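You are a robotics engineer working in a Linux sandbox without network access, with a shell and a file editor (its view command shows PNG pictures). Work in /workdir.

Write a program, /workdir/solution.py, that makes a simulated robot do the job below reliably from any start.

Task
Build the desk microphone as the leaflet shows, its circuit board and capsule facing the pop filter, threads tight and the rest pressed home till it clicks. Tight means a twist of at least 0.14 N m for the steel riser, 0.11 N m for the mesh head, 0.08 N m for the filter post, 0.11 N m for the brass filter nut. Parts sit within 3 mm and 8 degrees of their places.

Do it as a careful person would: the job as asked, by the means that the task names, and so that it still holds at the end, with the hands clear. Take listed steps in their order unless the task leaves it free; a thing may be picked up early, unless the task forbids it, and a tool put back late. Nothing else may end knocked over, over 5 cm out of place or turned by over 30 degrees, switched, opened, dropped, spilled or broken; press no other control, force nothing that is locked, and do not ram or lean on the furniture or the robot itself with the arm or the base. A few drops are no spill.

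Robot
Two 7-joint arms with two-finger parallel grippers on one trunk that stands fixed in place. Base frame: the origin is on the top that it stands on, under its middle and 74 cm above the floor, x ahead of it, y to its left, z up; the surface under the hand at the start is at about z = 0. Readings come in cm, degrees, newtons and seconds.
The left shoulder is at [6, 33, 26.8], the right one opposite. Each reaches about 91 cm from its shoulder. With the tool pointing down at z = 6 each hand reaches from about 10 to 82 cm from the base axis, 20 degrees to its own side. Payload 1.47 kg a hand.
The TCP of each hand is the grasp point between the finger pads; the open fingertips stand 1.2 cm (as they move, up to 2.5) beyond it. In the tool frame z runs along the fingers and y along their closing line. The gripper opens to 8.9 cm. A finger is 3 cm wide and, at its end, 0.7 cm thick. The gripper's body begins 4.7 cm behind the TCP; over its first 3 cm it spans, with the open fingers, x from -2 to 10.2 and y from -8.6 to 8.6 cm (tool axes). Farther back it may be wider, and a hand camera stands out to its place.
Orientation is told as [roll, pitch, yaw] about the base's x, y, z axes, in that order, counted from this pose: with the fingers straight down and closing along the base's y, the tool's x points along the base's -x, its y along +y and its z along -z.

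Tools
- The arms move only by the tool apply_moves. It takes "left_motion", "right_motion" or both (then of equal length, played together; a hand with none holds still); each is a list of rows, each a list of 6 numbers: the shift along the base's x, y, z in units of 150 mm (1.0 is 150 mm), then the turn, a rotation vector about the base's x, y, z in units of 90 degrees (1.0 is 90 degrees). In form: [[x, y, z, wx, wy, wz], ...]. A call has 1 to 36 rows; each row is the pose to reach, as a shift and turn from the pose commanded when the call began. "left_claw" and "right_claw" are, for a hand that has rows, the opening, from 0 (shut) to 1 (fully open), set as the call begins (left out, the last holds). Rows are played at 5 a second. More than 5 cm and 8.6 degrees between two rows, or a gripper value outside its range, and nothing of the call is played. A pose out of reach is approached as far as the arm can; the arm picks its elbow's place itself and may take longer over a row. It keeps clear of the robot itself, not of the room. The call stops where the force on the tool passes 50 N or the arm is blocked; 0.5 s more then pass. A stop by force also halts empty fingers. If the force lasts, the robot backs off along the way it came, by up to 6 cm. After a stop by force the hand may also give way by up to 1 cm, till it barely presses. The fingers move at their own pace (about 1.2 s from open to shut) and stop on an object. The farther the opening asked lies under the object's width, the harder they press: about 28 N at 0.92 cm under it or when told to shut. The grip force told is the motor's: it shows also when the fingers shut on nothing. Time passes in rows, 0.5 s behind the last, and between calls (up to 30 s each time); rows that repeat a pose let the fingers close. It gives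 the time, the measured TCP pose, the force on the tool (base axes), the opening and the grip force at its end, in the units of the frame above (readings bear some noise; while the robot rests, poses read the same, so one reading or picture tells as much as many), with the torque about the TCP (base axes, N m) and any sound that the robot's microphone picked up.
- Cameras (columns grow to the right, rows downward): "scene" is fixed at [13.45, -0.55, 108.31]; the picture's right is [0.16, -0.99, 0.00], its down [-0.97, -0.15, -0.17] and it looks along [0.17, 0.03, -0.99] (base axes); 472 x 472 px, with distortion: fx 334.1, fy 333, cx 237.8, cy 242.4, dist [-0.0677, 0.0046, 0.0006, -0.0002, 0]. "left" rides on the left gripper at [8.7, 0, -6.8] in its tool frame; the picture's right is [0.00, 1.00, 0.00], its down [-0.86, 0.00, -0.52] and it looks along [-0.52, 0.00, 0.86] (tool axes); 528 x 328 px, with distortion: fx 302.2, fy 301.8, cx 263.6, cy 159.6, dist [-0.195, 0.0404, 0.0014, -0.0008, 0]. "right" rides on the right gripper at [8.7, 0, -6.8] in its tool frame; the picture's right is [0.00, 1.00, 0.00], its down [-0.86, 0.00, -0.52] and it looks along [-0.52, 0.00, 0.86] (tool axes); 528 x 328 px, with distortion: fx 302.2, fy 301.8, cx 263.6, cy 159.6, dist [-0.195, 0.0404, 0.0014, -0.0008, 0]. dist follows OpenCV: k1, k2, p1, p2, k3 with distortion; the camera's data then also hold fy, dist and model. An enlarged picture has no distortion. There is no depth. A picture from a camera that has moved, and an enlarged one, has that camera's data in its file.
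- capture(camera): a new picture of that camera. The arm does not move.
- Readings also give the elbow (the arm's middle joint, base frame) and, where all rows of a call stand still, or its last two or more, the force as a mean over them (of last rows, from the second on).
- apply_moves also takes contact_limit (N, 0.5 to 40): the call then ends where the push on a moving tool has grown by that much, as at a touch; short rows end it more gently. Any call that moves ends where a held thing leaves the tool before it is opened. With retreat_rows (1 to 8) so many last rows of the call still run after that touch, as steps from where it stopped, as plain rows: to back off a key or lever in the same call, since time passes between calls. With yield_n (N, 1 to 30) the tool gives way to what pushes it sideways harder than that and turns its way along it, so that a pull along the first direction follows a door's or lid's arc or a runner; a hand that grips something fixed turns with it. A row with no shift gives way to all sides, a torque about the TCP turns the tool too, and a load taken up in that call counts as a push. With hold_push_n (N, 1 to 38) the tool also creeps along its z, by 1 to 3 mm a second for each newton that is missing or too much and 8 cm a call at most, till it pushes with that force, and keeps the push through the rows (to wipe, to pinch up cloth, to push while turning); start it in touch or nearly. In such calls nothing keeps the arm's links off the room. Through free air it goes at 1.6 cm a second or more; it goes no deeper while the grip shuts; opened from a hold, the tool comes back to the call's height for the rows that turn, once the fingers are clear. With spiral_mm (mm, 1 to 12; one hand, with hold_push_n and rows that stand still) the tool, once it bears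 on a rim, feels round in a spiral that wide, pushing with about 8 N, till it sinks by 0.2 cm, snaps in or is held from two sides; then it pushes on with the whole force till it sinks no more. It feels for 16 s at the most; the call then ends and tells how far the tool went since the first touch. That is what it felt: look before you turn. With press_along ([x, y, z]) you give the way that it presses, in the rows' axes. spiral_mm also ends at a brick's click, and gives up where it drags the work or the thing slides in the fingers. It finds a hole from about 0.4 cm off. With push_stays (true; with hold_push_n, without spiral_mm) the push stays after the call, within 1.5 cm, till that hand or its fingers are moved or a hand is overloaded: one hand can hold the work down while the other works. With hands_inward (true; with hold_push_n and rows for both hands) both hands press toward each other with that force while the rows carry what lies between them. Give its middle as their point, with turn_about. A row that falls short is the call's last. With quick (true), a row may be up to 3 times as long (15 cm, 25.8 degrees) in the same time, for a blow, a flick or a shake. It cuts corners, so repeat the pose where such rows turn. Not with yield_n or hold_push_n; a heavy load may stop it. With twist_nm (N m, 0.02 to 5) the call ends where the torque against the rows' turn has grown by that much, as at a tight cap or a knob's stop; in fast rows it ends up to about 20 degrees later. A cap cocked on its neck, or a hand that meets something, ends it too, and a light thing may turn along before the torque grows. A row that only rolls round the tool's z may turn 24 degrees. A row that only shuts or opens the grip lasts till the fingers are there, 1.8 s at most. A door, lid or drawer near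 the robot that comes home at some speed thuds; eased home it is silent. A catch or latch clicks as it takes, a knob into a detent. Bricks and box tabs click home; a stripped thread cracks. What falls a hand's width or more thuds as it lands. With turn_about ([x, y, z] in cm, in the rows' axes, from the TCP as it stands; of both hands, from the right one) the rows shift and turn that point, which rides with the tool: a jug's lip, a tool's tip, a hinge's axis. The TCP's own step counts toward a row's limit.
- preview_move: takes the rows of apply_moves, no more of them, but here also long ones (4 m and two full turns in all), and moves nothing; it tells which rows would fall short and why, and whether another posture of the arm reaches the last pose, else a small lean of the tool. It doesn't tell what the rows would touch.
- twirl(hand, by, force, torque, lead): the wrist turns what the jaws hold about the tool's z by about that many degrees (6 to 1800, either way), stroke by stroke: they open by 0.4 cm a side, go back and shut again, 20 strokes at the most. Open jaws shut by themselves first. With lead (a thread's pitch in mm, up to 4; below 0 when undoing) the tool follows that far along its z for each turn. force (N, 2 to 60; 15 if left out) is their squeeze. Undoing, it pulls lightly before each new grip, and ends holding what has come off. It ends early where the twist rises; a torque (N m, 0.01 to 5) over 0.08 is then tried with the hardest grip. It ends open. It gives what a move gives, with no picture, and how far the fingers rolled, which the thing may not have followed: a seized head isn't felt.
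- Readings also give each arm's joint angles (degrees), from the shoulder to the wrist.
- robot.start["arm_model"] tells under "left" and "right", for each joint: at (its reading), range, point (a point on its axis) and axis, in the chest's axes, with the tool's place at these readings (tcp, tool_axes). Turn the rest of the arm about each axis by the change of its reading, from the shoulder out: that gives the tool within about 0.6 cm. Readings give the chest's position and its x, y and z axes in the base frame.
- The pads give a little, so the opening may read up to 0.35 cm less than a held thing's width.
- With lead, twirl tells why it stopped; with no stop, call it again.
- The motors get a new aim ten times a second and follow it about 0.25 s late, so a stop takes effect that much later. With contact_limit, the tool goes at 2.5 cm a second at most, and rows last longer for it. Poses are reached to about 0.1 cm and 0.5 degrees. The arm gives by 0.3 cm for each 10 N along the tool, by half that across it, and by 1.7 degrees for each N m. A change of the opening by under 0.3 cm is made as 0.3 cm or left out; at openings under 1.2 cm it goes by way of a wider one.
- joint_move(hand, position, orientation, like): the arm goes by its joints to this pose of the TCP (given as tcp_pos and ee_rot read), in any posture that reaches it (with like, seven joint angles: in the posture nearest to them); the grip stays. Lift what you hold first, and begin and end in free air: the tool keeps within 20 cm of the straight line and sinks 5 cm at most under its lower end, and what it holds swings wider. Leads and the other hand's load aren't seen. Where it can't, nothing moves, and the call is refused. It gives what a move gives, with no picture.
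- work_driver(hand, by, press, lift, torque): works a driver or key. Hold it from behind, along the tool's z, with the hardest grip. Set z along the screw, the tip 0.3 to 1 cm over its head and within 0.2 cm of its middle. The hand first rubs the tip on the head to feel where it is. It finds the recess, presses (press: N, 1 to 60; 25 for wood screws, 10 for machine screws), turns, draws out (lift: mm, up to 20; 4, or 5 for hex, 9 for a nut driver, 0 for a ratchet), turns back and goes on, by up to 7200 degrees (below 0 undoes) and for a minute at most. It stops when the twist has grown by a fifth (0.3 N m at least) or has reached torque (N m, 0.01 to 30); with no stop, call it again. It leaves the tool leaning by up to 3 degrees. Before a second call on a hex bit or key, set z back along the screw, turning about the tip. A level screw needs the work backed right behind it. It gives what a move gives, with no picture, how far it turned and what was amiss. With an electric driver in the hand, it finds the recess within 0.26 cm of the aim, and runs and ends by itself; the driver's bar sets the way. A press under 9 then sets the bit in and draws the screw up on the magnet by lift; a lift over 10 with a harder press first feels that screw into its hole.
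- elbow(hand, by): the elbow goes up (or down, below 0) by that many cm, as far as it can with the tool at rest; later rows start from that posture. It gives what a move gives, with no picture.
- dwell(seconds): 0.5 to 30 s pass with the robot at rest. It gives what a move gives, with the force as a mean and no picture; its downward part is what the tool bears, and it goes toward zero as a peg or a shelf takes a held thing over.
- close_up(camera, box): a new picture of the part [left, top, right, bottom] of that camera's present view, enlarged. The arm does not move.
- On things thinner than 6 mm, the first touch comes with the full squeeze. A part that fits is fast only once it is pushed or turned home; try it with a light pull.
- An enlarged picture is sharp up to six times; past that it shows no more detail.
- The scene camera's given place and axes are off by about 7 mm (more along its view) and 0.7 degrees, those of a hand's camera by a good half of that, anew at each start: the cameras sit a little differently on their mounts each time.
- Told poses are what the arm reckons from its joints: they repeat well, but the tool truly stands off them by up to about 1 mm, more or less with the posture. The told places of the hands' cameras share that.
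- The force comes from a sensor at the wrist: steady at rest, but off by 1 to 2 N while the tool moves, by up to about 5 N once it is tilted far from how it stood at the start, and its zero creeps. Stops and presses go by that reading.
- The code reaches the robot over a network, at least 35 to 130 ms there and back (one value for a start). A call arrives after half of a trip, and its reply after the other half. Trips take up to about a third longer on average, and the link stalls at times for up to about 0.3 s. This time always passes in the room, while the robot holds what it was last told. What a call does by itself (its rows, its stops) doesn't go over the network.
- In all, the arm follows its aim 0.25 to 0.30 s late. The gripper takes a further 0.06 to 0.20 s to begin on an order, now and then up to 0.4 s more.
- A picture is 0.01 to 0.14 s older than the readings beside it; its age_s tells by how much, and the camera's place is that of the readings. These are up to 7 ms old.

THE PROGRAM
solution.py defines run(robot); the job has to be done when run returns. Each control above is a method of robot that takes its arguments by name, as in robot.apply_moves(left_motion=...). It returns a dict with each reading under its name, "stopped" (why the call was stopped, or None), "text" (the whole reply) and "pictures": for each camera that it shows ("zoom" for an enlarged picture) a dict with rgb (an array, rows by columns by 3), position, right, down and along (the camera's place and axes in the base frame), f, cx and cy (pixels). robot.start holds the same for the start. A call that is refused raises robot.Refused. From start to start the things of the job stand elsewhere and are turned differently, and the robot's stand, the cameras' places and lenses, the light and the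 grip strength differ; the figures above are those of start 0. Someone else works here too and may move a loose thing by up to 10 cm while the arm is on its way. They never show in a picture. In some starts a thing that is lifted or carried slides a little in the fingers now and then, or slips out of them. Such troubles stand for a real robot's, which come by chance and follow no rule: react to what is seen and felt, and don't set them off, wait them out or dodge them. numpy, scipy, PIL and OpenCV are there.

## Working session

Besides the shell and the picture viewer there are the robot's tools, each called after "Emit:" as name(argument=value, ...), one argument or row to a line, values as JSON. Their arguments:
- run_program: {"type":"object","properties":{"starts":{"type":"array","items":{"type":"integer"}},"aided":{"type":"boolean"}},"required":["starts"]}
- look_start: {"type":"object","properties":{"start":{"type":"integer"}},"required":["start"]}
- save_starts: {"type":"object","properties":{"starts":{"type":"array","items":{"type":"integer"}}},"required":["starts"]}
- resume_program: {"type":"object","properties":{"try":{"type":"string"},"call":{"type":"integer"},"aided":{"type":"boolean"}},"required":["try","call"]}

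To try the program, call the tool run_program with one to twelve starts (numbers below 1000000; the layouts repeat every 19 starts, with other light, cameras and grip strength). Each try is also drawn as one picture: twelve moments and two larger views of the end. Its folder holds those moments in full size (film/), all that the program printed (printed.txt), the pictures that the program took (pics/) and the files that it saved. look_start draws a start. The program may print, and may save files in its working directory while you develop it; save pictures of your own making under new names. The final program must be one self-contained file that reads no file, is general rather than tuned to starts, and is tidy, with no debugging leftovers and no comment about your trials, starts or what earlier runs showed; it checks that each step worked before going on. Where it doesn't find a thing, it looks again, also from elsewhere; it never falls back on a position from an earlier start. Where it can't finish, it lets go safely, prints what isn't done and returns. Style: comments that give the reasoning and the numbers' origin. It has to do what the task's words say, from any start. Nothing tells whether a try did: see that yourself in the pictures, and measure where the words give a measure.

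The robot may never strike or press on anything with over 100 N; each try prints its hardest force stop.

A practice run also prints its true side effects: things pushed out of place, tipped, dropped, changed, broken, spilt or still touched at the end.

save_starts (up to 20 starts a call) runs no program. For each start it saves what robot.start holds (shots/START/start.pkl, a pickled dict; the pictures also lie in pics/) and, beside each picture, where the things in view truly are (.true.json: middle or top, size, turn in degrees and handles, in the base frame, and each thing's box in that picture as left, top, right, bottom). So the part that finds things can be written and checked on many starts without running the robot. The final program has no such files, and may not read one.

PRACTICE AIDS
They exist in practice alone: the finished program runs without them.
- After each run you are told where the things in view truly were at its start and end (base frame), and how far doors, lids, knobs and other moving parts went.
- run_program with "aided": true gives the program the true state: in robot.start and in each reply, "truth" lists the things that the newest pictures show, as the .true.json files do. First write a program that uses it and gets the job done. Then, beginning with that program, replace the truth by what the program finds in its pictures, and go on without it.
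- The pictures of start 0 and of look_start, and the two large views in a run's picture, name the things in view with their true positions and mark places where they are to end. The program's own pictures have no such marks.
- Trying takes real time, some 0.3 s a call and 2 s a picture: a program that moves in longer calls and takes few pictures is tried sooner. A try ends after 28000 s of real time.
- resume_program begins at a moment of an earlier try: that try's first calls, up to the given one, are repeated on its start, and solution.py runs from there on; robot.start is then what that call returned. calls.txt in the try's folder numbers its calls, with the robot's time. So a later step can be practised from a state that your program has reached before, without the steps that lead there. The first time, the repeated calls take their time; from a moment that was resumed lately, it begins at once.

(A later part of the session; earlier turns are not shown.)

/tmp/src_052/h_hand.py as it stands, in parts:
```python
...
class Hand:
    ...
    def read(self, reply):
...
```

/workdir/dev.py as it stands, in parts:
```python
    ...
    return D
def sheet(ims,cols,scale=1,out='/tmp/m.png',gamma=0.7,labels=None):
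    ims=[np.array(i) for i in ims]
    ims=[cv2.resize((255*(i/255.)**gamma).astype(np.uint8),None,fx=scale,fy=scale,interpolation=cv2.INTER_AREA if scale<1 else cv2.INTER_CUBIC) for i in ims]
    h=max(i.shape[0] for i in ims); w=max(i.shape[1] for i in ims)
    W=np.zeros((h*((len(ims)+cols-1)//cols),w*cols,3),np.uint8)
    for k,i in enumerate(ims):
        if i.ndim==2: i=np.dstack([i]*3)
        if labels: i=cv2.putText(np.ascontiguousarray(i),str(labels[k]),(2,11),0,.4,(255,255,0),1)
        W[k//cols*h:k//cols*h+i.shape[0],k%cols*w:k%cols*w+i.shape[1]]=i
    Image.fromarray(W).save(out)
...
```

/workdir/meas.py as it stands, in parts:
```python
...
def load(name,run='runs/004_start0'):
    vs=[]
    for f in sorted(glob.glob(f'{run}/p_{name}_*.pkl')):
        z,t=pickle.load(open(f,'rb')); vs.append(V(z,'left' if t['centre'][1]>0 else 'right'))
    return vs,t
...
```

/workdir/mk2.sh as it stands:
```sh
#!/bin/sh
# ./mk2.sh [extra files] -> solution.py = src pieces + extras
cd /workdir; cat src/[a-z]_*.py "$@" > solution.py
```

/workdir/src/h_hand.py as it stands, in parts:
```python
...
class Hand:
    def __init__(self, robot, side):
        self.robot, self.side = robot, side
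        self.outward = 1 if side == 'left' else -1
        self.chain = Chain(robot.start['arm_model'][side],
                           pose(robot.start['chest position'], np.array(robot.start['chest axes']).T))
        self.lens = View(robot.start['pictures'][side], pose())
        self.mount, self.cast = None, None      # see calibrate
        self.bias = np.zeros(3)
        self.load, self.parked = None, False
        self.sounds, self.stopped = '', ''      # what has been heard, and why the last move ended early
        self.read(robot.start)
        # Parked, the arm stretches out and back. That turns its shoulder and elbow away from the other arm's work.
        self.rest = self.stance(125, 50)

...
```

Emit:
run_program(
  starts=[200,201,202,203,204,205,206,207,208,209,210,211],
)

```text
start 200: the program ran to its end; ended at 1565 s after 919 calls; force stops 0; side effects: none; picture: runs/053_start200/film.png
truly, at the start (base frame, cm): cast microphone foot middle [28.2, 2.2, 1.4], turned -106.0 degrees; circuit board middle [33.9, 36.4, 2.0], turned -161.0 degrees; blue body sleeve middle [27.6, 43.7, 2.5], turned -161.0 degrees; red trim ring middle [17.5, -43.0, 0.3], turned 28.0 degrees; pop filter middle [49.8, -2.5, 3.9], turned -164.0 degrees; steel riser middle [15.7, 25.8, 1.1], turned -159.0 degrees; shock mount middle [38.8, 20.3, 1.3], turned 71.0 degrees; microphone frame middle [23.9, 19.7, 2.0], turned -57.0 degrees; copper capsule deck middle [25.7, -32.0, 1.4], turned -88.0 degrees; gold capsule middle [43.0, -35.9, 0.7], turned -169.0 degrees; mesh head middle [14.6, -11.0, 2.1], turned 86.0 degrees; filter post middle [39.0, -14.6, 7.2], turned -80.0 degrees; brass filter nut middle [29.2, -25.1, 0.7], turned -172.0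 degrees; solder station heat knob middle [58.0, -49.1, 2.8], turned to 0.0 degrees (shut 0.0, open 270.0); solder station middle [65.2, -55.2, 6.8], turned -100.0 degrees; leaflet middle [61.5, 28.3, 13.3], turned -91.0 degrees
truly, at the end (base frame, cm): cast microphone foot middle [28.2, 2.2, 1.4], turned -106.0 degrees; blue body sleeve middle [27.8, 4.3, 11.8], turned 92.0 degrees; red trim ring middle [27.7, 4.3, 14.9], turned 30.0 degrees; pop filter middle [27.2, -3.8, 17.7], turned -106.0 degrees; steel riser middle [27.8, 4.3, 4.1], turned 57.0 degrees; shock mount middle [27.8, 4.3, 6.9], turned -35.0 degrees; microphone frame middle [27.8, 4.3, 10.6], turned 74.0 degrees; copper capsule deck middle [27.8, 4.3, 15.3], turned 165.0 degrees; mesh head middle [27.8, 4.3, 17.9], turned -62.0 degrees; filter post middle [31.0, -4.8, 8.8], turned -86.0 degrees; brass filter nut middle [31.0, -4.8, 15.6], turned -28.0 degrees
truly, parts that move: solder station heat knob turns from 0 (shut) to 270 (open) degrees: 0 at the start, 0 to 0 on the way, 0 at the end
Setback: the right arm can't take the riser that way.
Setback: the right arm can't take the riser that way.

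start 201: the program ran to its end; ended at 1570 s after 941 calls; force stops 0; side effects: none; picture: runs/053_start201/film.png
truly, at the start (base frame, cm): cast microphone foot middle [17.1, 9.2, 1.4], turned 160.0 degrees; circuit board middle [44.0, 16.5, 2.0], turned -58.0 degrees; blue body sleeve middle [39.5, 32.4, 2.5], turned -42.0 degrees; red trim ring middle [36.6, -8.8, 0.3], turned 144.0 degrees; pop filter middle [10.4, -20.5, 3.9], turned -160.0 degrees; steel riser middle [31.6, 26.8, 1.1], turned -151.0 degrees; shock mount middle [21.5, -9.5, 1.3], turned 135.0 degrees; microphone frame middle [47.3, 5.3, 2.0], turned 74.0 degrees; copper capsule deck middle [34.5, 0.6, 1.4], turned -24.0 degrees; gold capsule middle [36.4, -33.2, 0.7], turned 172.0 degrees; mesh head middle [55.9, -16.1, 2.1], turned -14.0 degrees; filter post middle [42.8, -16.6, 7.2], turned -124.0 degrees; brass filter nut middle [29.8, -20.0, 0.7], turned 11.0 degrees; leaflet middle [67.2, 14.4, 13.3], turned -89.0 degrees
truly, at the end (base frame, cm): cast microphone foot middle [17.1, 9.1, 1.4], turned 159.0 degrees; blue body sleeve middle [19.2, 9.4, 11.8], turned 117.0 degrees; red trim ring middle [19.2, 9.4, 14.9], turned -57.0 degrees; pop filter middle [11.2, 10.6, 17.7], turned 160.0 degrees; steel riser middle [19.2, 9.4, 4.1], turned -17.0 degrees; shock mount middle [19.2, 9.4, 6.9], turned -65.0 degrees; microphone frame middle [19.2, 9.4, 10.6], turned -21.0 degrees; copper capsule deck middle [19.2, 9.4, 15.3], turned 136.0 degrees; mesh head middle [19.2, 9.4, 17.9], turned 137.0 degrees; filter post middle [9.9, 6.9, 8.8], turned -95.0 degrees; brass filter nut middle [9.9, 6.9, 15.6], turned 128.0 degrees
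truly, parts that move: solder station heat knob turns from 0 (shut) to 270 (open) degrees: 0 at the start, 0 to 0 on the way, 0 at the end

start 202: the program ran to its end; ended at 1465 s after 890 calls; force stops 0; side effects: none; picture: runs/053_start202/film.png
truly, at the start (base frame, cm): cast microphone foot middle [33.4, -4.0, 1.4], turned -94.0 degrees; circuit board middle [47.3, -1.0, 2.0], turned 101.0 degrees; blue body sleeve middle [37.5, 15.1, 2.5], turned 9.0 degrees; red trim ring middle [38.5, -28.8, 0.3], turned -75.0 degrees; pop filter middle [56.8, -33.9, 3.9], turned 60.0 degrees; steel riser middle [26.4, -22.5, 1.1], turned 39.0 degrees; shock mount middle [55.0, -6.3, 1.3], turned -9.0 degrees; microphone frame middle [48.5, 8.1, 2.0], turned 72.0 degrees; copper capsule deck middle [20.9, -7.4, 1.4], turned 159.0 degrees; gold capsule middle [37.5, -19.9, 0.7], turned 51.0 degrees; mesh head middle [44.1, -9.0, 2.1], turned -92.0 degrees; filter post middle [49.1, -16.4, 7.2], turned -94.0 degrees; brass filter nut middle [40.0, -51.8, 0.7], turned -52.0 degrees; solder station heat knob middle [63.0, -54.1, 2.8], turned to 0.0 degrees (shut 0.0, open 270.0); leaflet middle [67.1, 19.9, 13.3], turned -89.0 degrees; solder station middle [70.2, -60.2, 6.8], turned -100.0 degrees
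truly, at the end (base frame, cm): cast microphone foot middle [33.4, -4.0, 1.4], turned -94.0 degrees; circuit board middle [32.5, -2.1, 11.8], turned -94.0 degrees; blue body sleeve middle [32.6, -2.0, 11.8], turned -86.0 degrees; red trim ring middle [32.6, -2.1, 14.9], turned -169.0 degrees; pop filter middle [33.7, -10.0, 17.7], turned -94.0 degrees; steel riser middle [32.5, -2.1, 4.1], turned -99.0 degrees; shock mount middle [32.5, -2.1, 6.9], turned -104.0 degrees; microphone frame middle [32.5, -2.1, 10.6], turned -94.0 degrees; copper capsule deck middle [32.5, -2.1, 15.3], turned 64.0 degrees; mesh head middle [32.5, -2.1, 17.9], turned 73.0 degrees; filter post middle [37.6, -10.2, 8.8], turned -99.0 degrees; brass filter nut middle [37.6, -10.2, 15.6], turned 158.0 degrees
truly, parts that move: solder station heat knob turns from 0 (shut) to 270 (open) degrees: 0 at the start, 0 to 0 on the way, 0 at the end

start 203: the program ran to its end; ended at 1590 s after 915 calls; force stops 0; side effects: none; picture: runs/053_start203/film.png
truly, at the start (base frame, cm): cast microphone foot middle [41.1, 6.7, 1.4], turned -17.0 degrees; circuit board middle [21.4, -1.5, 2.0], turned 165.0 degrees; blue body sleeve middle [23.6, 43.0, 2.5], turned 6.0 degrees; red trim ring middle [16.7, -21.7, 0.3], turned 23.0 degrees; pop filter middle [28.6, -27.4, 3.9], turned 30.0 degrees; steel riser middle [43.7, 24.4, 1.1], turned 159.0 degrees; shock mount middle [41.1, 35.1, 1.3], turned 51.0 degrees; microphone frame middle [30.6, 29.9, 2.0], turned 30.0 degrees; copper capsule deck middle [24.6, 16.8, 1.4], turned 67.0 degrees; gold capsule middle [29.9, -8.6, 0.7], turned 122.0 degrees; mesh head middle [49.1, -20.5, 2.1], turned -112.0 degrees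; filter post middle [53.6, -9.7, 7.2], turned -110.0 degrees; brass filter nut middle [21.2, 4.1, 0.7], turned -83.0 degrees; leaflet middle [66.7, 25.8, 13.3], turned -90.0 degrees
truly, at the end (base frame, cm): cast microphone foot middle [41.1, 6.6, 1.4], turned -17.0 degrees; blue body sleeve middle [39.0, 6.3, 11.8], turned -111.0 degrees; red trim ring middle [39.0, 6.3, 14.9], turned 6.0 degrees; pop filter middle [47.0, 5.6, 17.7], turned -16.0 degrees; shock mount middle [39.0, 6.2, 6.9], turned 34.0 degrees; microphone frame middle [39.0, 6.2, 10.6], turned -17.0 degrees; copper capsule deck middle [39.0, 6.2, 15.3], turned 50.0 degrees; mesh head middle [39.0, 6.2, 17.9], turned -59.0 degrees; filter post middle [48.1, 9.4, 8.8], turned -67.0 degrees; brass filter nut middle [48.1, 9.4, 15.6], turned -131.0 degrees
truly, parts that move: solder station heat knob turns from 0 (shut) to 270 (open) degrees: 0 at the start, 0 to 0 on the way, 0 at the end
Setback: the frame slipped out of the fingers.
Setback: the board slipped out of the fingers.
Setback: the nut slipped out of the fingers.

start 204: the program ran to its end; ended at 1700 s after 1051 calls; force stops 0; side effects: none; picture: runs/053_start204/film.png
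truly, at the start (base frame, cm): cast microphone foot middle [41.9, -0.4, 1.4], turned 175.0 degrees; circuit board middle [42.0, 10.5, 2.0], turned 28.0 degrees; blue body sleeve middle [22.9, 10.7, 2.5], turned -112.0 degrees; red trim ring middle [22.5, -34.4, 0.3], turned 178.0 degrees; pop filter middle [38.7, -20.0, 3.9], turned -164.0 degrees; steel riser middle [18.0, -2.3, 1.1], turned 83.0 degrees; shock mount middle [25.9, 41.7, 1.3], turned -147.0 degrees; microphone frame middle [45.1, 17.7, 2.0], turned -129.0 degrees; copper capsule deck middle [22.2, -12.5, 1.4], turned 18.0 degrees; gold capsule middle [49.1, -15.3, 0.7], turned -66.0 degrees; mesh head middle [27.0, -24.4, 2.1], turned -93.0 degrees; filter post middle [55.8, -2.0, 7.2], turned -113.0 degrees; brass filter nut middle [56.7, -27.7, 0.7], turned 164.0 degrees; leaflet middle [63.5, 25.3, 13.3], turned -88.0 degrees; solder station heat knob middle [63.0, -44.1, 2.8], turned to 0.0 degrees (shut 0.0, open 270.0); solder station middle [70.2, -50.2, 6.8], turned -100.0 degrees
truly, at the end (base frame, cm): cast microphone foot middle [41.9, -0.4, 1.4], turned 175.0 degrees; blue body sleeve middle [43.9, 0.4, 11.8], turned 63.0 degrees; red trim ring middle [43.9, 0.3, 14.9], turned 72.0 degrees; pop filter middle [35.9, -0.6, 17.7], turned 175.0 degrees; steel riser middle [43.9, 0.4, 4.1], turned -144.0 degrees; shock mount middle [43.9, 0.4, 6.9], turned 28.0 degrees; microphone frame middle [43.9, 0.4, 10.6], turned -5.0 degrees; copper capsule deck middle [43.9, 0.4, 15.3], turned -111.0 degrees; gold capsule middle [43.9, 0.4, 17.8], turned -5.0 degrees; mesh head middle [43.9, 0.4, 17.9], turned 72.0 degrees; filter post middle [35.6, -4.5, 8.8], turned -108.0 degrees; brass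 filter nut middle [35.6, -4.5, 15.6], turned 127.0 degrees
truly, parts that move: solder station heat knob turns from 0 (shut) to 270 (open) degrees: 0 at the start, 0 to 0 on the way, 0 at the end
Setback: the post has been moved.
Setback: the board has been moved.
Setback: the riser lies otherwise than it seemed.
Setback: the head lies otherwise than it seemed.
Setback: the nut slipped out of the fingers.
Setback: the jaws missed the nut.

start 205: the program ran to its end; ended at 1580 s after 927 calls; force stops 0; side effects: none; picture: runs/053_start205/film.png
truly, at the start (base frame, cm): cast microphone foot middle [39.4, 1.3, 1.4], turned -156.0 degrees; circuit board middle [36.6, 35.2, 2.0], turned 179.0 degrees; blue body sleeve middle [38.4, 51.7, 2.5], turned 53.0 degrees; red trim ring middle [18.2, 10.4, 0.3], turned 125.0 degrees; pop filter middle [22.9, -29.6, 3.9], turned -12.0 degrees; steel riser middle [27.2, 19.5, 1.1], turned -7.0 degrees; shock mount middle [15.0, 22.1, 1.3], turned 118.0 degrees; microphone frame middle [40.9, 25.4, 2.0], turned 94.0 degrees; copper capsule deck middle [24.6, -16.5, 1.4], turned -60.0 degrees; gold capsule middle [46.6, -23.0, 0.7], turned -83.0 degrees; mesh head middle [14.8, -23.9, 2.1], turned 37.0 degrees; filter post middle [52.3, -12.8, 7.2], turned -57.0 degrees; brass filter nut middle [26.5, -9.5, 0.7], turned 81.0 degrees; leaflet middle [64.0, 17.4, 13.3], turned -93.0 degrees
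truly, at the end (base frame, cm): cast microphone foot middle [39.4, 1.2, 1.4], turned -157.0 degrees; blue body sleeve middle [40.8, 2.9, 11.8], turned -105.0 degrees; red trim ring middle [40.7, 2.9, 14.9], turned -31.0 degrees; pop filter middle [34.1, -1.7, 17.7], turned -156.0 degrees; steel riser middle [40.8, 2.9, 4.1], turned 55.0 degrees; shock mount middle [40.8, 2.9, 6.9], turned -41.0 degrees; microphone frame middle [40.8, 2.9, 10.6], turned -157.0 degrees; copper capsule deck middle [40.8, 2.9, 15.3], turned 164.0 degrees; mesh head middle [40.8, 2.9, 17.9], turned -21.0 degrees; filter post middle [35.8, -5.4, 8.8], turned -33.0 degrees; brass filter nut middle [35.8, -5.4, 15.6], turned 74.0 degrees
truly, parts that move: solder station heat knob turns from 0 (shut) to 270 (open) degrees: 0 at the start, 0 to 0 on the way, 0 at the end
Setback: the head slipped out of the fingers.
Setback: the head slipped out of the fingers.

start 206: the program ran to its end; ended at 1536 s after 871 calls; force stops 0; side effects: none; picture: runs/053_start206/film.png
truly, at the start (base frame, cm): cast microphone foot middle [31.4, -3.7, 1.4], turned -138.0 degrees; circuit board middle [23.9, 18.7, 2.0], turned 77.0 degrees; blue body sleeve middle [35.2, 20.5, 2.5], turned 84.0 degrees; red trim ring middle [25.3, -28.6, 0.3], turned -110.0 degrees; pop filter middle [48.7, -16.8, 3.9], turned 104.0 degrees; steel riser middle [48.4, 2.2, 1.1], turned -149.0 degrees; shock mount middle [41.6, 28.8, 1.3], turned -58.0 degrees; microphone frame middle [21.8, 33.6, 2.0], turned -26.0 degrees; copper capsule deck middle [33.0, -26.8, 1.4], turned 74.0 degrees; gold capsule middle [43.8, -26.0, 0.7], turned 94.0 degrees; mesh head middle [64.3, -8.8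, 2.1], turned 75.0 degrees; filter post middle [55.1, -6.8, 7.2], turned -83.0 degrees; brass filter nut middle [28.9, -20.1, 0.7], turned -36.0 degrees; leaflet middle [67.9, 25.9, 13.3], turned -90.0 degrees
truly, at the end (base frame, cm): cast microphone foot middle [31.4, -3.7, 1.4], turned -138.0 degrees; blue body sleeve middle [32.2, -1.7, 11.8], turned -54.0 degrees; red trim ring middle [32.1, -1.7, 14.9], turned 113.0 degrees; pop filter middle [27.4, -8.2, 17.7], turned -137.0 degrees; steel riser middle [32.2, -1.7, 4.1], turned -127.0 degrees; shock mount middle [32.2, -1.7, 6.9], turned 164.0 degrees; microphone frame middle [32.2, -1.7, 10.6], turned 42.0 degrees; copper capsule deck middle [32.2, -1.7, 15.3], turned -63.0 degrees; mesh head middle [32.2, -1.7, 17.9], turned 31.0 degrees; filter post middle [30.2, -11.1, 8.8], turned -91.0 degrees; brass filter nut middle [30.1, -11.1, 15.6], turned -21.0 degrees
truly, parts that move: solder station heat knob turns from 0 (shut) to 270 (open) degrees: 0 at the start, 0 to 0 on the way, 0 at the end

start 207: the program ran to its end; ended at 1407 s after 839 calls; force stops 0; side effects: none; picture: runs/053_start207/film.png
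truly, at the start (base frame, cm): cast microphone foot middle [24.4, 9.2, 1.4], turned 3.0 degrees; circuit board middle [17.0, 24.1, 2.0], turned 0.0 degrees; blue body sleeve middle [9.2, 7.4, 2.5], turned -33.0 degrees; red trim ring middle [38.3, 6.3, 0.3], turned -65.0 degrees; pop filter middle [48.2, -23.1, 3.9], turned 130.0 degrees; steel riser middle [41.8, -0.1, 1.1], turned 174.0 degrees; shock mount middle [49.5, 33.2, 1.3], turned 142.0 degrees; microphone frame middle [38.1, 18.9, 2.0], turned -28.0 degrees; copper capsule deck middle [23.1, -2.7, 1.4], turned -21.0 degrees; gold capsule middle [31.3, -4.5, 0.7], turned 44.0 degrees; mesh head middle [8.9, -8.0, 2.1], turned -77.0 degrees; filter post middle [48.1, -6.3, 7.2], turned -122.0 degrees; brass filter nut middle [49.0, -40.5, 0.7], turned 136.0 degrees; leaflet middle [67.0, 16.5, 13.3], turned -93.0 degrees
truly, at the end (base frame, cm): cast microphone foot middle [24.4, 9.2, 1.4], turned 3.0 degrees; blue body sleeve middle [22.6, 8.2, 11.8], turned -30.0 degrees; red trim ring middle [22.6, 8.2, 14.9], turned -62.0 degrees; pop filter middle [30.4, 10.2, 17.7], turned 3.0 degrees; steel riser middle [22.5, 8.2, 4.1], turned 141.0 degrees; shock mount middle [22.5, 8.2, 6.9], turned 145.0 degrees; microphone frame middle [22.5, 8.2, 10.6], turned -177.0 degrees; copper capsule deck middle [22.5, 8.2, 15.3], turned -18.0 degrees; gold capsule middle [22.5, 8.2, 17.8], turned -178.0 degrees; mesh head middle [22.5, 8.2, 17.9], turned -180.0 degrees; filter post middle [30.1, 14.1, 8.8], turned -59.0 degrees; brass filter nut middle [30.1, 14.1, 15.6], turned -139.0 degrees
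truly, parts that move: solder station heat knob turns from 0 (shut) to 270 (open) degrees: 0 at the start, 0 to 0 on the way, 0 at the end
Setback: the jaws missed the frame.

start 208: the program ran to its end; ended at 1708 s after 949 calls; force stops 0; side effects: none; picture: runs/053_start208/film.png
truly, at the start (base frame, cm): cast microphone foot middle [20.5, -1.2, 1.4], turned -5.0 degrees; circuit board middle [34.2, 28.0, 2.0], turned 169.0 degrees; blue body sleeve middle [34.7, 11.7, 2.5], turned 63.0 degrees; red trim ring middle [19.9, -32.9, 0.3], turned 170.0 degrees; steel riser middle [14.6, 15.1, 1.1], turned -159.0 degrees; shock mount middle [34.9, 36.6, 1.3], turned 161.0 degrees; microphone frame middle [34.4, -5.8, 2.0], turned -56.0 degrees; copper capsule deck middle [43.2, -13.6, 1.4], turned -110.0 degrees; gold capsule middle [36.5, 4.6, 0.7], turned -103.0 degrees; mesh head middle [10.1, -19.6, 2.1], turned -12.0 degrees; filter post middle [26.6, -24.3, 7.2], turned -86.0 degrees; brass filter nut middle [24.6, -14.5, 0.7], turned -4.0 degrees; leaflet middle [58.5, 14.9, 13.3], turned -90.0 degrees; solder station heat knob middle [53.0, -54.1, 2.8], turned to 0.0 degrees (shut 0.0, open 270.0)
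truly, at the end (base frame, cm): cast microphone foot middle [20.5, -1.2, 1.4], turned -5.0 degrees; blue body sleeve middle [18.6, -2.0, 11.8], turned 58.0 degrees; red trim ring middle [18.5, -2.0, 14.9], turned 165.0 degrees; pop filter middle [26.6, -1.1, 17.7], turned -5.0 degrees; steel riser middle [18.5, -2.0, 4.1], turned -118.0 degrees; shock mount middle [18.5, -2.0, 6.9], turned 156.0 degrees; microphone frame middle [18.5, -2.0, 10.6], turned -6.0 degrees; copper capsule deck middle [18.5, -2.0, 15.3], turned -116.0 degrees; mesh head middle [18.5, -2.0, 17.9], turned -26.0 degrees; filter post middle [26.8, 2.8, 8.8], turned 71.0 degrees; brass filter nut middle [26.8, 2.8, 15.6], turned 156.0 degrees
truly, parts that move: solder station heat knob turns from 0 (shut) to 270 (open) degrees: 0 at the start, 0 to 0 on the way, 0 at the end
Setback: the right arm can't take the head that way.
Setback: the left arm can't take the head that way.
Setback: the left arm can't take the head that way.

start 209: the program ran to its end; ended at 1477 s after 854 calls; force stops 0; side effects: none; picture: runs/053_start209/film.png
truly, at the start (base frame, cm): cast microphone foot middle [40.1, 6.7, 1.4], turned 8.0 degrees; circuit board middle [22.9, 11.4, 2.0], turned -117.0 degrees; blue body sleeve middle [34.0, 32.1, 2.5], turned -63.0 degrees; pop filter middle [39.6, -26.0, 3.9], turned 148.0 degrees; steel riser middle [20.9, 6.2, 1.1], turned 6.0 degrees; shock mount middle [35.5, 41.6, 1.3], turned 99.0 degrees; microphone frame middle [18.6, -2.4, 2.0], turned 58.0 degrees; copper capsule deck middle [27.2, -18.5, 1.4], turned -92.0 degrees; gold capsule middle [52.7, -20.6, 0.7], turned -24.0 degrees; mesh head middle [49.5, -9.1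, 2.1], turned 176.0 degrees; filter post middle [57.5, -6.2, 7.2], turned -81.0 degrees; brass filter nut middle [35.0, -5.5, 0.7], turned -67.0 degrees; leaflet middle [65.6, 23.6, 13.3], turned -84.0 degrees
truly, at the end (base frame, cm): cast microphone foot middle [40.1, 6.7, 1.4], turned 8.0 degrees; blue body sleeve middle [38.3, 5.4, 11.8], turned -55.0 degrees; red trim ring middle [38.3, 5.4, 14.9], turned -178.0 degrees; pop filter middle [45.9, 8.2, 17.7], turned 8.0 degrees; steel riser middle [38.3, 5.4, 4.1], turned 101.0 degrees; shock mount middle [38.3, 5.4, 6.9], turned 107.0 degrees; microphone frame middle [38.3, 5.4, 10.6], turned -173.0 degrees; copper capsule deck middle [38.3, 5.4, 15.3], turned -84.0 degrees; mesh head middle [38.3, 5.4, 17.9], turned -64.0 degrees; filter post middle [45.3, 12.0, 8.8], turned 27.0 degrees; brass filter nut middle [45.3, 12.0, 15.6], turned 102.0 degrees
truly, parts that move: solder station heat knob turns from 0 (shut) to 270 (open) degrees: 0 at the start, 0 to 0 on the way, 0 at the end

start 210: the program ran to its end; ended at 1443 s after 851 calls; force stops 0; side effects: none; picture: runs/053_start210/film.png
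truly, at the start (base frame, cm): cast microphone foot middle [42.6, 23.4, 1.4], turned 80.0 degrees; circuit board middle [40.4, 47.5, 2.0], turned 36.0 degrees; blue body sleeve middle [26.0, 57.3, 2.5], turned -3.0 degrees; red trim ring middle [53.2, 6.7, 0.3], turned -71.0 degrees; pop filter middle [43.4, 9.1, 3.9], turned 101.0 degrees; steel riser middle [48.3, 51.7, 1.1], turned 106.0 degrees; shock mount middle [30.0, 39.7, 1.3], turned -138.0 degrees; microphone frame middle [30.7, 4.3, 2.0], turned 83.0 degrees; copper capsule deck middle [27.4, 26.4, 1.4], turned 99.0 degrees; gold capsule middle [20.3, -5.8, 0.7], turned -163.0 degrees; mesh head middle [46.2, -14.7, 2.1], turned 142.0 degrees; filter post middle [36.9, -0.2, 7.2], turned -83.0 degrees; brass filter nut middle [23.2, -17.3, 0.7], turned 99.0 degrees; leaflet middle [67.8, 33.6, 13.3], turned -88.0 degrees
truly, at the end (base frame, cm): cast microphone foot middle [42.6, 23.4, 1.4], turned 80.0 degrees; blue body sleeve middle [43.3, 21.3, 11.8], turned 76.0 degrees; red trim ring middle [43.2, 21.3, 14.9], turned 8.0 degrees; pop filter middle [42.9, 29.3, 17.7], turned 82.0 degrees; steel riser middle [43.3, 21.3, 4.1], turned -50.0 degrees; shock mount middle [43.3, 21.3, 6.9], turned -58.0 degrees; microphone frame middle [43.3, 21.3, 10.6], turned -100.0 degrees; copper capsule deck middle [43.3, 21.3, 15.3], turned 179.0 degrees; mesh head middle [43.3, 21.3, 17.9], turned -102.0 degrees; filter post middle [39.0, 30.0, 8.8], turned 88.0 degrees; brass filter nut middle [39.0, 30.0, 15.6], turned 161.0 degrees
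truly, parts that move: solder station heat knob turns from 0 (shut) to 270 (open) degrees: 0 at the start, 0 to 0 on the way, 0 at the end
Setback: the riser lies otherwise than it seemed.
Setback: the riser lies otherwise than it seemed.

start 211: the program ran to its end; ended at 1692 s after 1012 calls; force stops 0; side effects: none; picture: runs/053_start211/film.png
truly, at the start (base frame, cm): cast microphone foot middle [19.1, -13.2, 1.4], turned 15.0 degrees; circuit board middle [28.6, 7.8, 2.0], turned -62.0 degrees; blue body sleeve middle [33.0, 20.6, 2.5], turned 120.0 degrees; red trim ring middle [38.9, -48.4, 0.3], turned -51.0 degrees; pop filter middle [39.3, -0.6, 3.9], turned -100.0 degrees; steel riser middle [20.8, 4.4, 1.1], turned -44.0 degrees; shock mount middle [31.3, 31.0, 1.3], turned 39.0 degrees; microphone frame middle [43.5, -11.9, 2.0], turned -126.0 degrees; copper capsule deck middle [52.6, -7.0, 1.4], turned -47.0 degrees; gold capsule middle [22.7, -31.8, 0.7], turned 10.0 degrees; mesh head middle [34.4, -23.3, 2.1], turned -49.0 degrees; filter post middle [45.3, -20.3, 7.2], turned -53.0 degrees; brass filter nut middle [33.0, -13.7, 0.7], turned -132.0 degrees; leaflet middle [60.5, 20.1, 13.3], turned -86.0 degrees; solder station heat knob middle [58.0, -54.1, 2.8], turned to 0.0 degrees (shut 0.0, open 270.0)
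truly, at the end (base frame, cm): cast microphone foot middle [19.2, -13.2, 1.4], turned 14.0 degrees; blue body sleeve middle [17.6, -14.6, 11.8], turned 134.0 degrees; red trim ring middle [17.6, -14.7, 14.9], turned -32.0 degrees; pop filter middle [24.8, -11.1, 17.7], turned 15.0 degrees; steel riser middle [17.6, -14.6, 4.1], turned 101.0 degrees; shock mount middle [17.6, -14.6, 6.9], turned 54.0 degrees; microphone frame middle [17.6, -14.6, 10.6], turned -167.0 degrees; copper capsule deck middle [17.6, -14.6, 15.3], turned -33.0 degrees; mesh head middle [17.6, -14.6, 17.9], turned -36.0 degrees; filter post middle [23.8, -7.2, 8.8], turned 61.0 degrees; brass filter nut middle [23.8, -7.3, 15.6], turned -68.0 degrees
truly, parts that move: solder station heat knob turns from 0 (shut) to 270 (open) degrees: 0 at the start, 0 to 0 on the way, 0 at the end
Setback: the riser slipped out of the fingers.
Setback: the frame slipped out of the fingers.
Setback: the board slipped out of the fingers.
Setback: the ring slipped out of the fingers.
```

View /workdir/runs/053_start211/film.png

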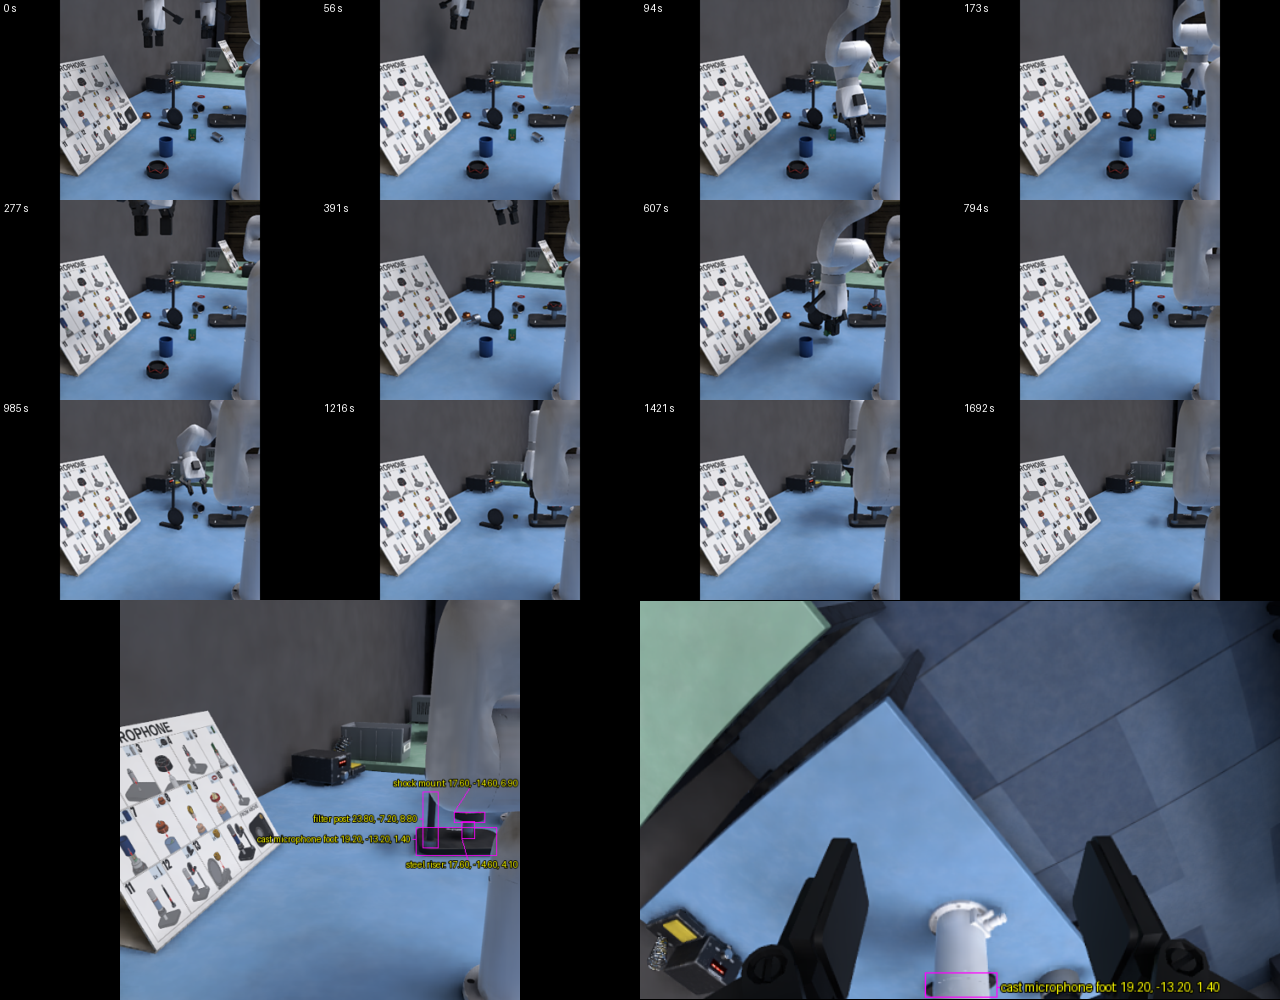

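```bash
cd /workdir; ls runs/053_start211 runs/053_start211/film; ls runs/053_start211/pics | head -8; ls runs/053_start211/pics | wc -l; head -30 runs/053_start211/calls.txt | cut -c1-200; df -h /workdir | tail -1
```

```text
runs/053_start211:
calls.txt
film
film.png
pics
printed.txt
solution.py

runs/053_start211/film:
00_0s.png
01_56s.png
02_94s.png
03_173s.png
04_277s.png
05_391s.png
06_607s.png
07_794s.png
08_985s.png
09_1216s.png
10_1421s.png
11_1692s.png
000_left.json
000_left.png
000_right.json
000_right.png
000_scene.json
000_scene.png
007_left.json
007_left.png
390
1 1.5 s apply_moves
2 2.7 s apply_moves
3 6.6 s joint_move
4 10.4 s joint_move
5 11.2 s apply_moves
6 11.3 s capture
7 11.5 s close_up
8 11.6 s close_up
9 13.9 s apply_moves
10 14.0 s close_up
11 16.0 s apply_moves
12 16.2 s capture
13 16.3 s capture
14 16.5 s close_up
15 18.6 s close_up
16 20.8 s close_up
17 22.0 s close_up
18 26.1 s close_up
19 27.2 s close_up
20 28.6 s close_up
21 30.0 s close_up
22 34.6 s joint_move
23 34.7 s capture
24 34.9 s close_up
25 36.7 s close_up
26 42.1 s joint_move
27 42.2 s capture
28 42.3 s close_up
29 42.8 s close_up
30 44.3 s close_up
/dev/vda        252G   12G   70G  14% /
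```

```bash
cd /workdir; cat runs/053_start211/pics/007_left.json | head -c 700; ls runs/053_start211/pics | sed -n 9,24p; cat > inner.py <<'EOF'
"""inner.py RUN '{start: (x, y, foot yaw)}' : the program's last close pictures of the board and the capsule, with the yaw they should have."""
import sys, glob, json, cv2, numpy as np
run, ends = sys.argv[1], eval(sys.argv[2])
tiles = []
for s, (x, y, yaw) in ends.items():
    pics = []
    for j in sorted(glob.glob(f'runs/{run}_start{s}/pics/*.json'), key=lambda p: int(p.split('/')[-1].split('_')[0])):
        d = json.load(open(j)); 
        d = d.get('camera', d) if isinstance(d.get('camera'), dict) else d
        pics.append((j, d))
    def proj(d, P):
        R = np.array([d['right'], d['down'], d['along']]); c = (np.atleast_2d(P) - d['position']) @ R.T
        return c[:, :2] / c[:, 2:] * d['f'] + [d['cx'], d['cy']], c[:, 2]
    for z, lo, hi in ((11.3, 0, 99), (17.0, 0, 99)):
        best = None
        for j, d in pics:
            if d['f'] < 400: continue
            im = None
            p, depth = proj(d, [x, y, z])
            if not 5 < depth[0] < 25: continue
            im = cv2.imread(j[:-5] + '.png'); h, w = im.shape[:2]
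            if np.linalg.norm(p[0] - [w / 2, h / 2]) / d['f'] * depth[0] < 1.0: best = (j, d, im)
        if best is None: tiles.append(np.zeros((200, 320, 3), np.uint8)); continue
        j, d, im = best
        u = np.array([-np.sin(np.radians(yaw)), np.cos(np.radians(yaw)), 0]); top = 13.77 if z < 15 else 18.32
        p, _ = proj(d, np.array([x, y, top]) + np.outer([-1.9, 1.9], u))
        cv2.line(im, tuple(p[0].round().astype(int)), tuple(p[1].round().astype(int)), (255, 0, 255), 1, cv2.LINE_AA)
        im = cv2.resize(im, (320, 200), interpolation=cv2.INTER_AREA)
        cv2.putText(im, f"{s} {j.split('/')[-1][:-5]}", (3, 14), 0, 0.45, (0, 255, 255), 1); tiles.append(im)
while len(tiles) % 4: tiles.append(tiles[0] * 0)
cv2.imwrite('/tmp/m.png', np.vstack([np.hstack(tiles[i:i + 4]) for i in range(0, len(tiles), 4)]))
EOF
python3 inner.py 053 '{200:(27.8,4.3,-106),201:(19.2,9.4,159),202:(32.5,-2.1,-94),203:(39,6.2,-17),204:(43.9,.4,175),205:(40.8,2.9,-157),206:(32.2,-1.7,-138),207:(22.5,8.2,3),208:(18.5,-2,-5),209:(38.3,5.4,8),210:(43.3,21.3,80),211:(17.6,-14.6,14)}'
```

```text
{"position": [69.98, 21.97, 45.87], "right": [0.001, -1.0, 0.0008], "down": [-0.9329, -0.0007, 0.36], "along": [-0.36, -0.0011, -0.9329], "f": 302.2, "cx": 263.6, "cy": 159.6, "fy": 301.8, "dist": [-0.195, 0.0404, 0.0014, -0.0008, 0], "model": "radial", "age_s": 0.032}008_zoom.json
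008_zoom.png
009_zoom.json
009_zoom.png
012_zoom.json
012_zoom.png
014_left.json
014_left.png
015_left.json
015_left.png
016_zoom.json
016_zoom.png
017_zoom.json
017_zoom.png
019_zoom.json
019_zoom.png
```

View /tmp/m.png

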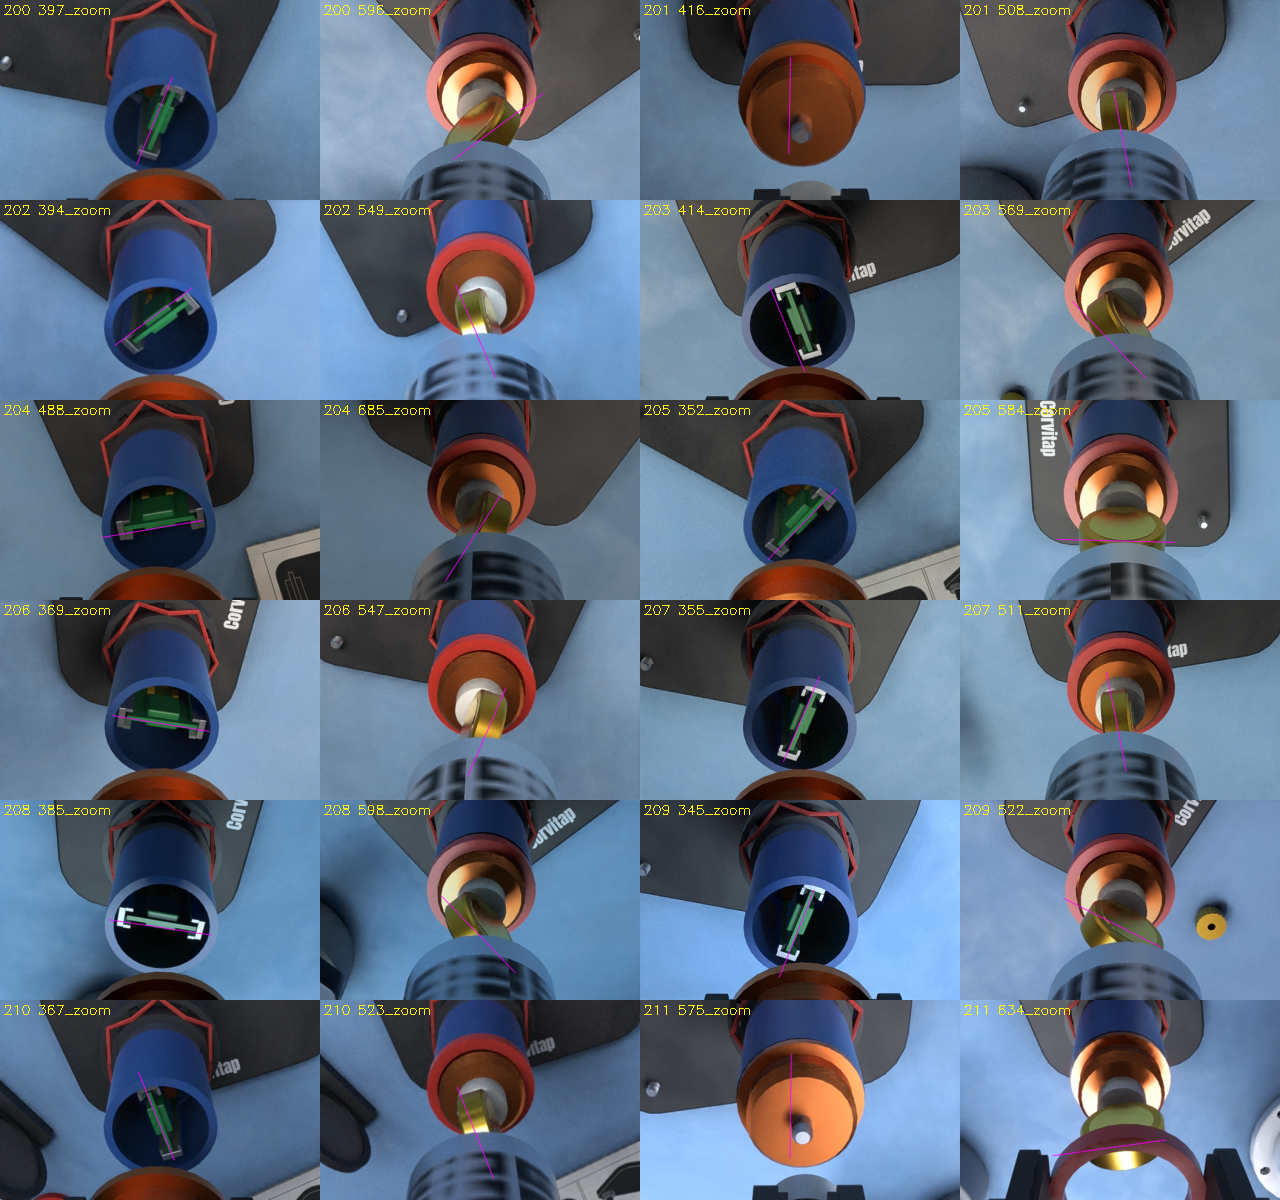

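```bash
cd /workdir; python3 - <<'EOF'
s=open('inner.py').read()
s=s.replace("* depth[0] < 1.0: best = (j, d, im)", "* depth[0] < 1.0 and (z > 15 or (cv2.inRange(cv2.cvtColor(im, cv2.COLOR_BGR2HSV), (50, 110, 50), (85, 255, 255)) > 0).mean() > 0.003): best = (j, d, im)")
open('inner.py','w').write(s)
EOF
python3 inner.py 053 '{201:(19.2,9.4,159),211:(17.6,-14.6,14)}'
```

```text
(no output)
```

View /tmp/m.png

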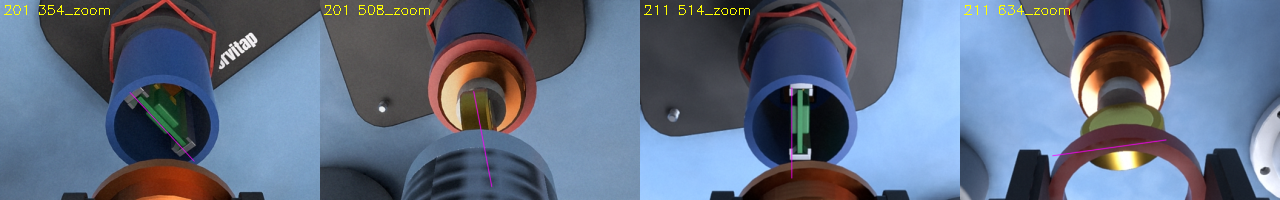

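```bash
cd /workdir; cp solution.py /tmp/final_053.py; cp -r src /tmp/src_053; ./mk2.sh spy.py
```

```text
(no output)
```

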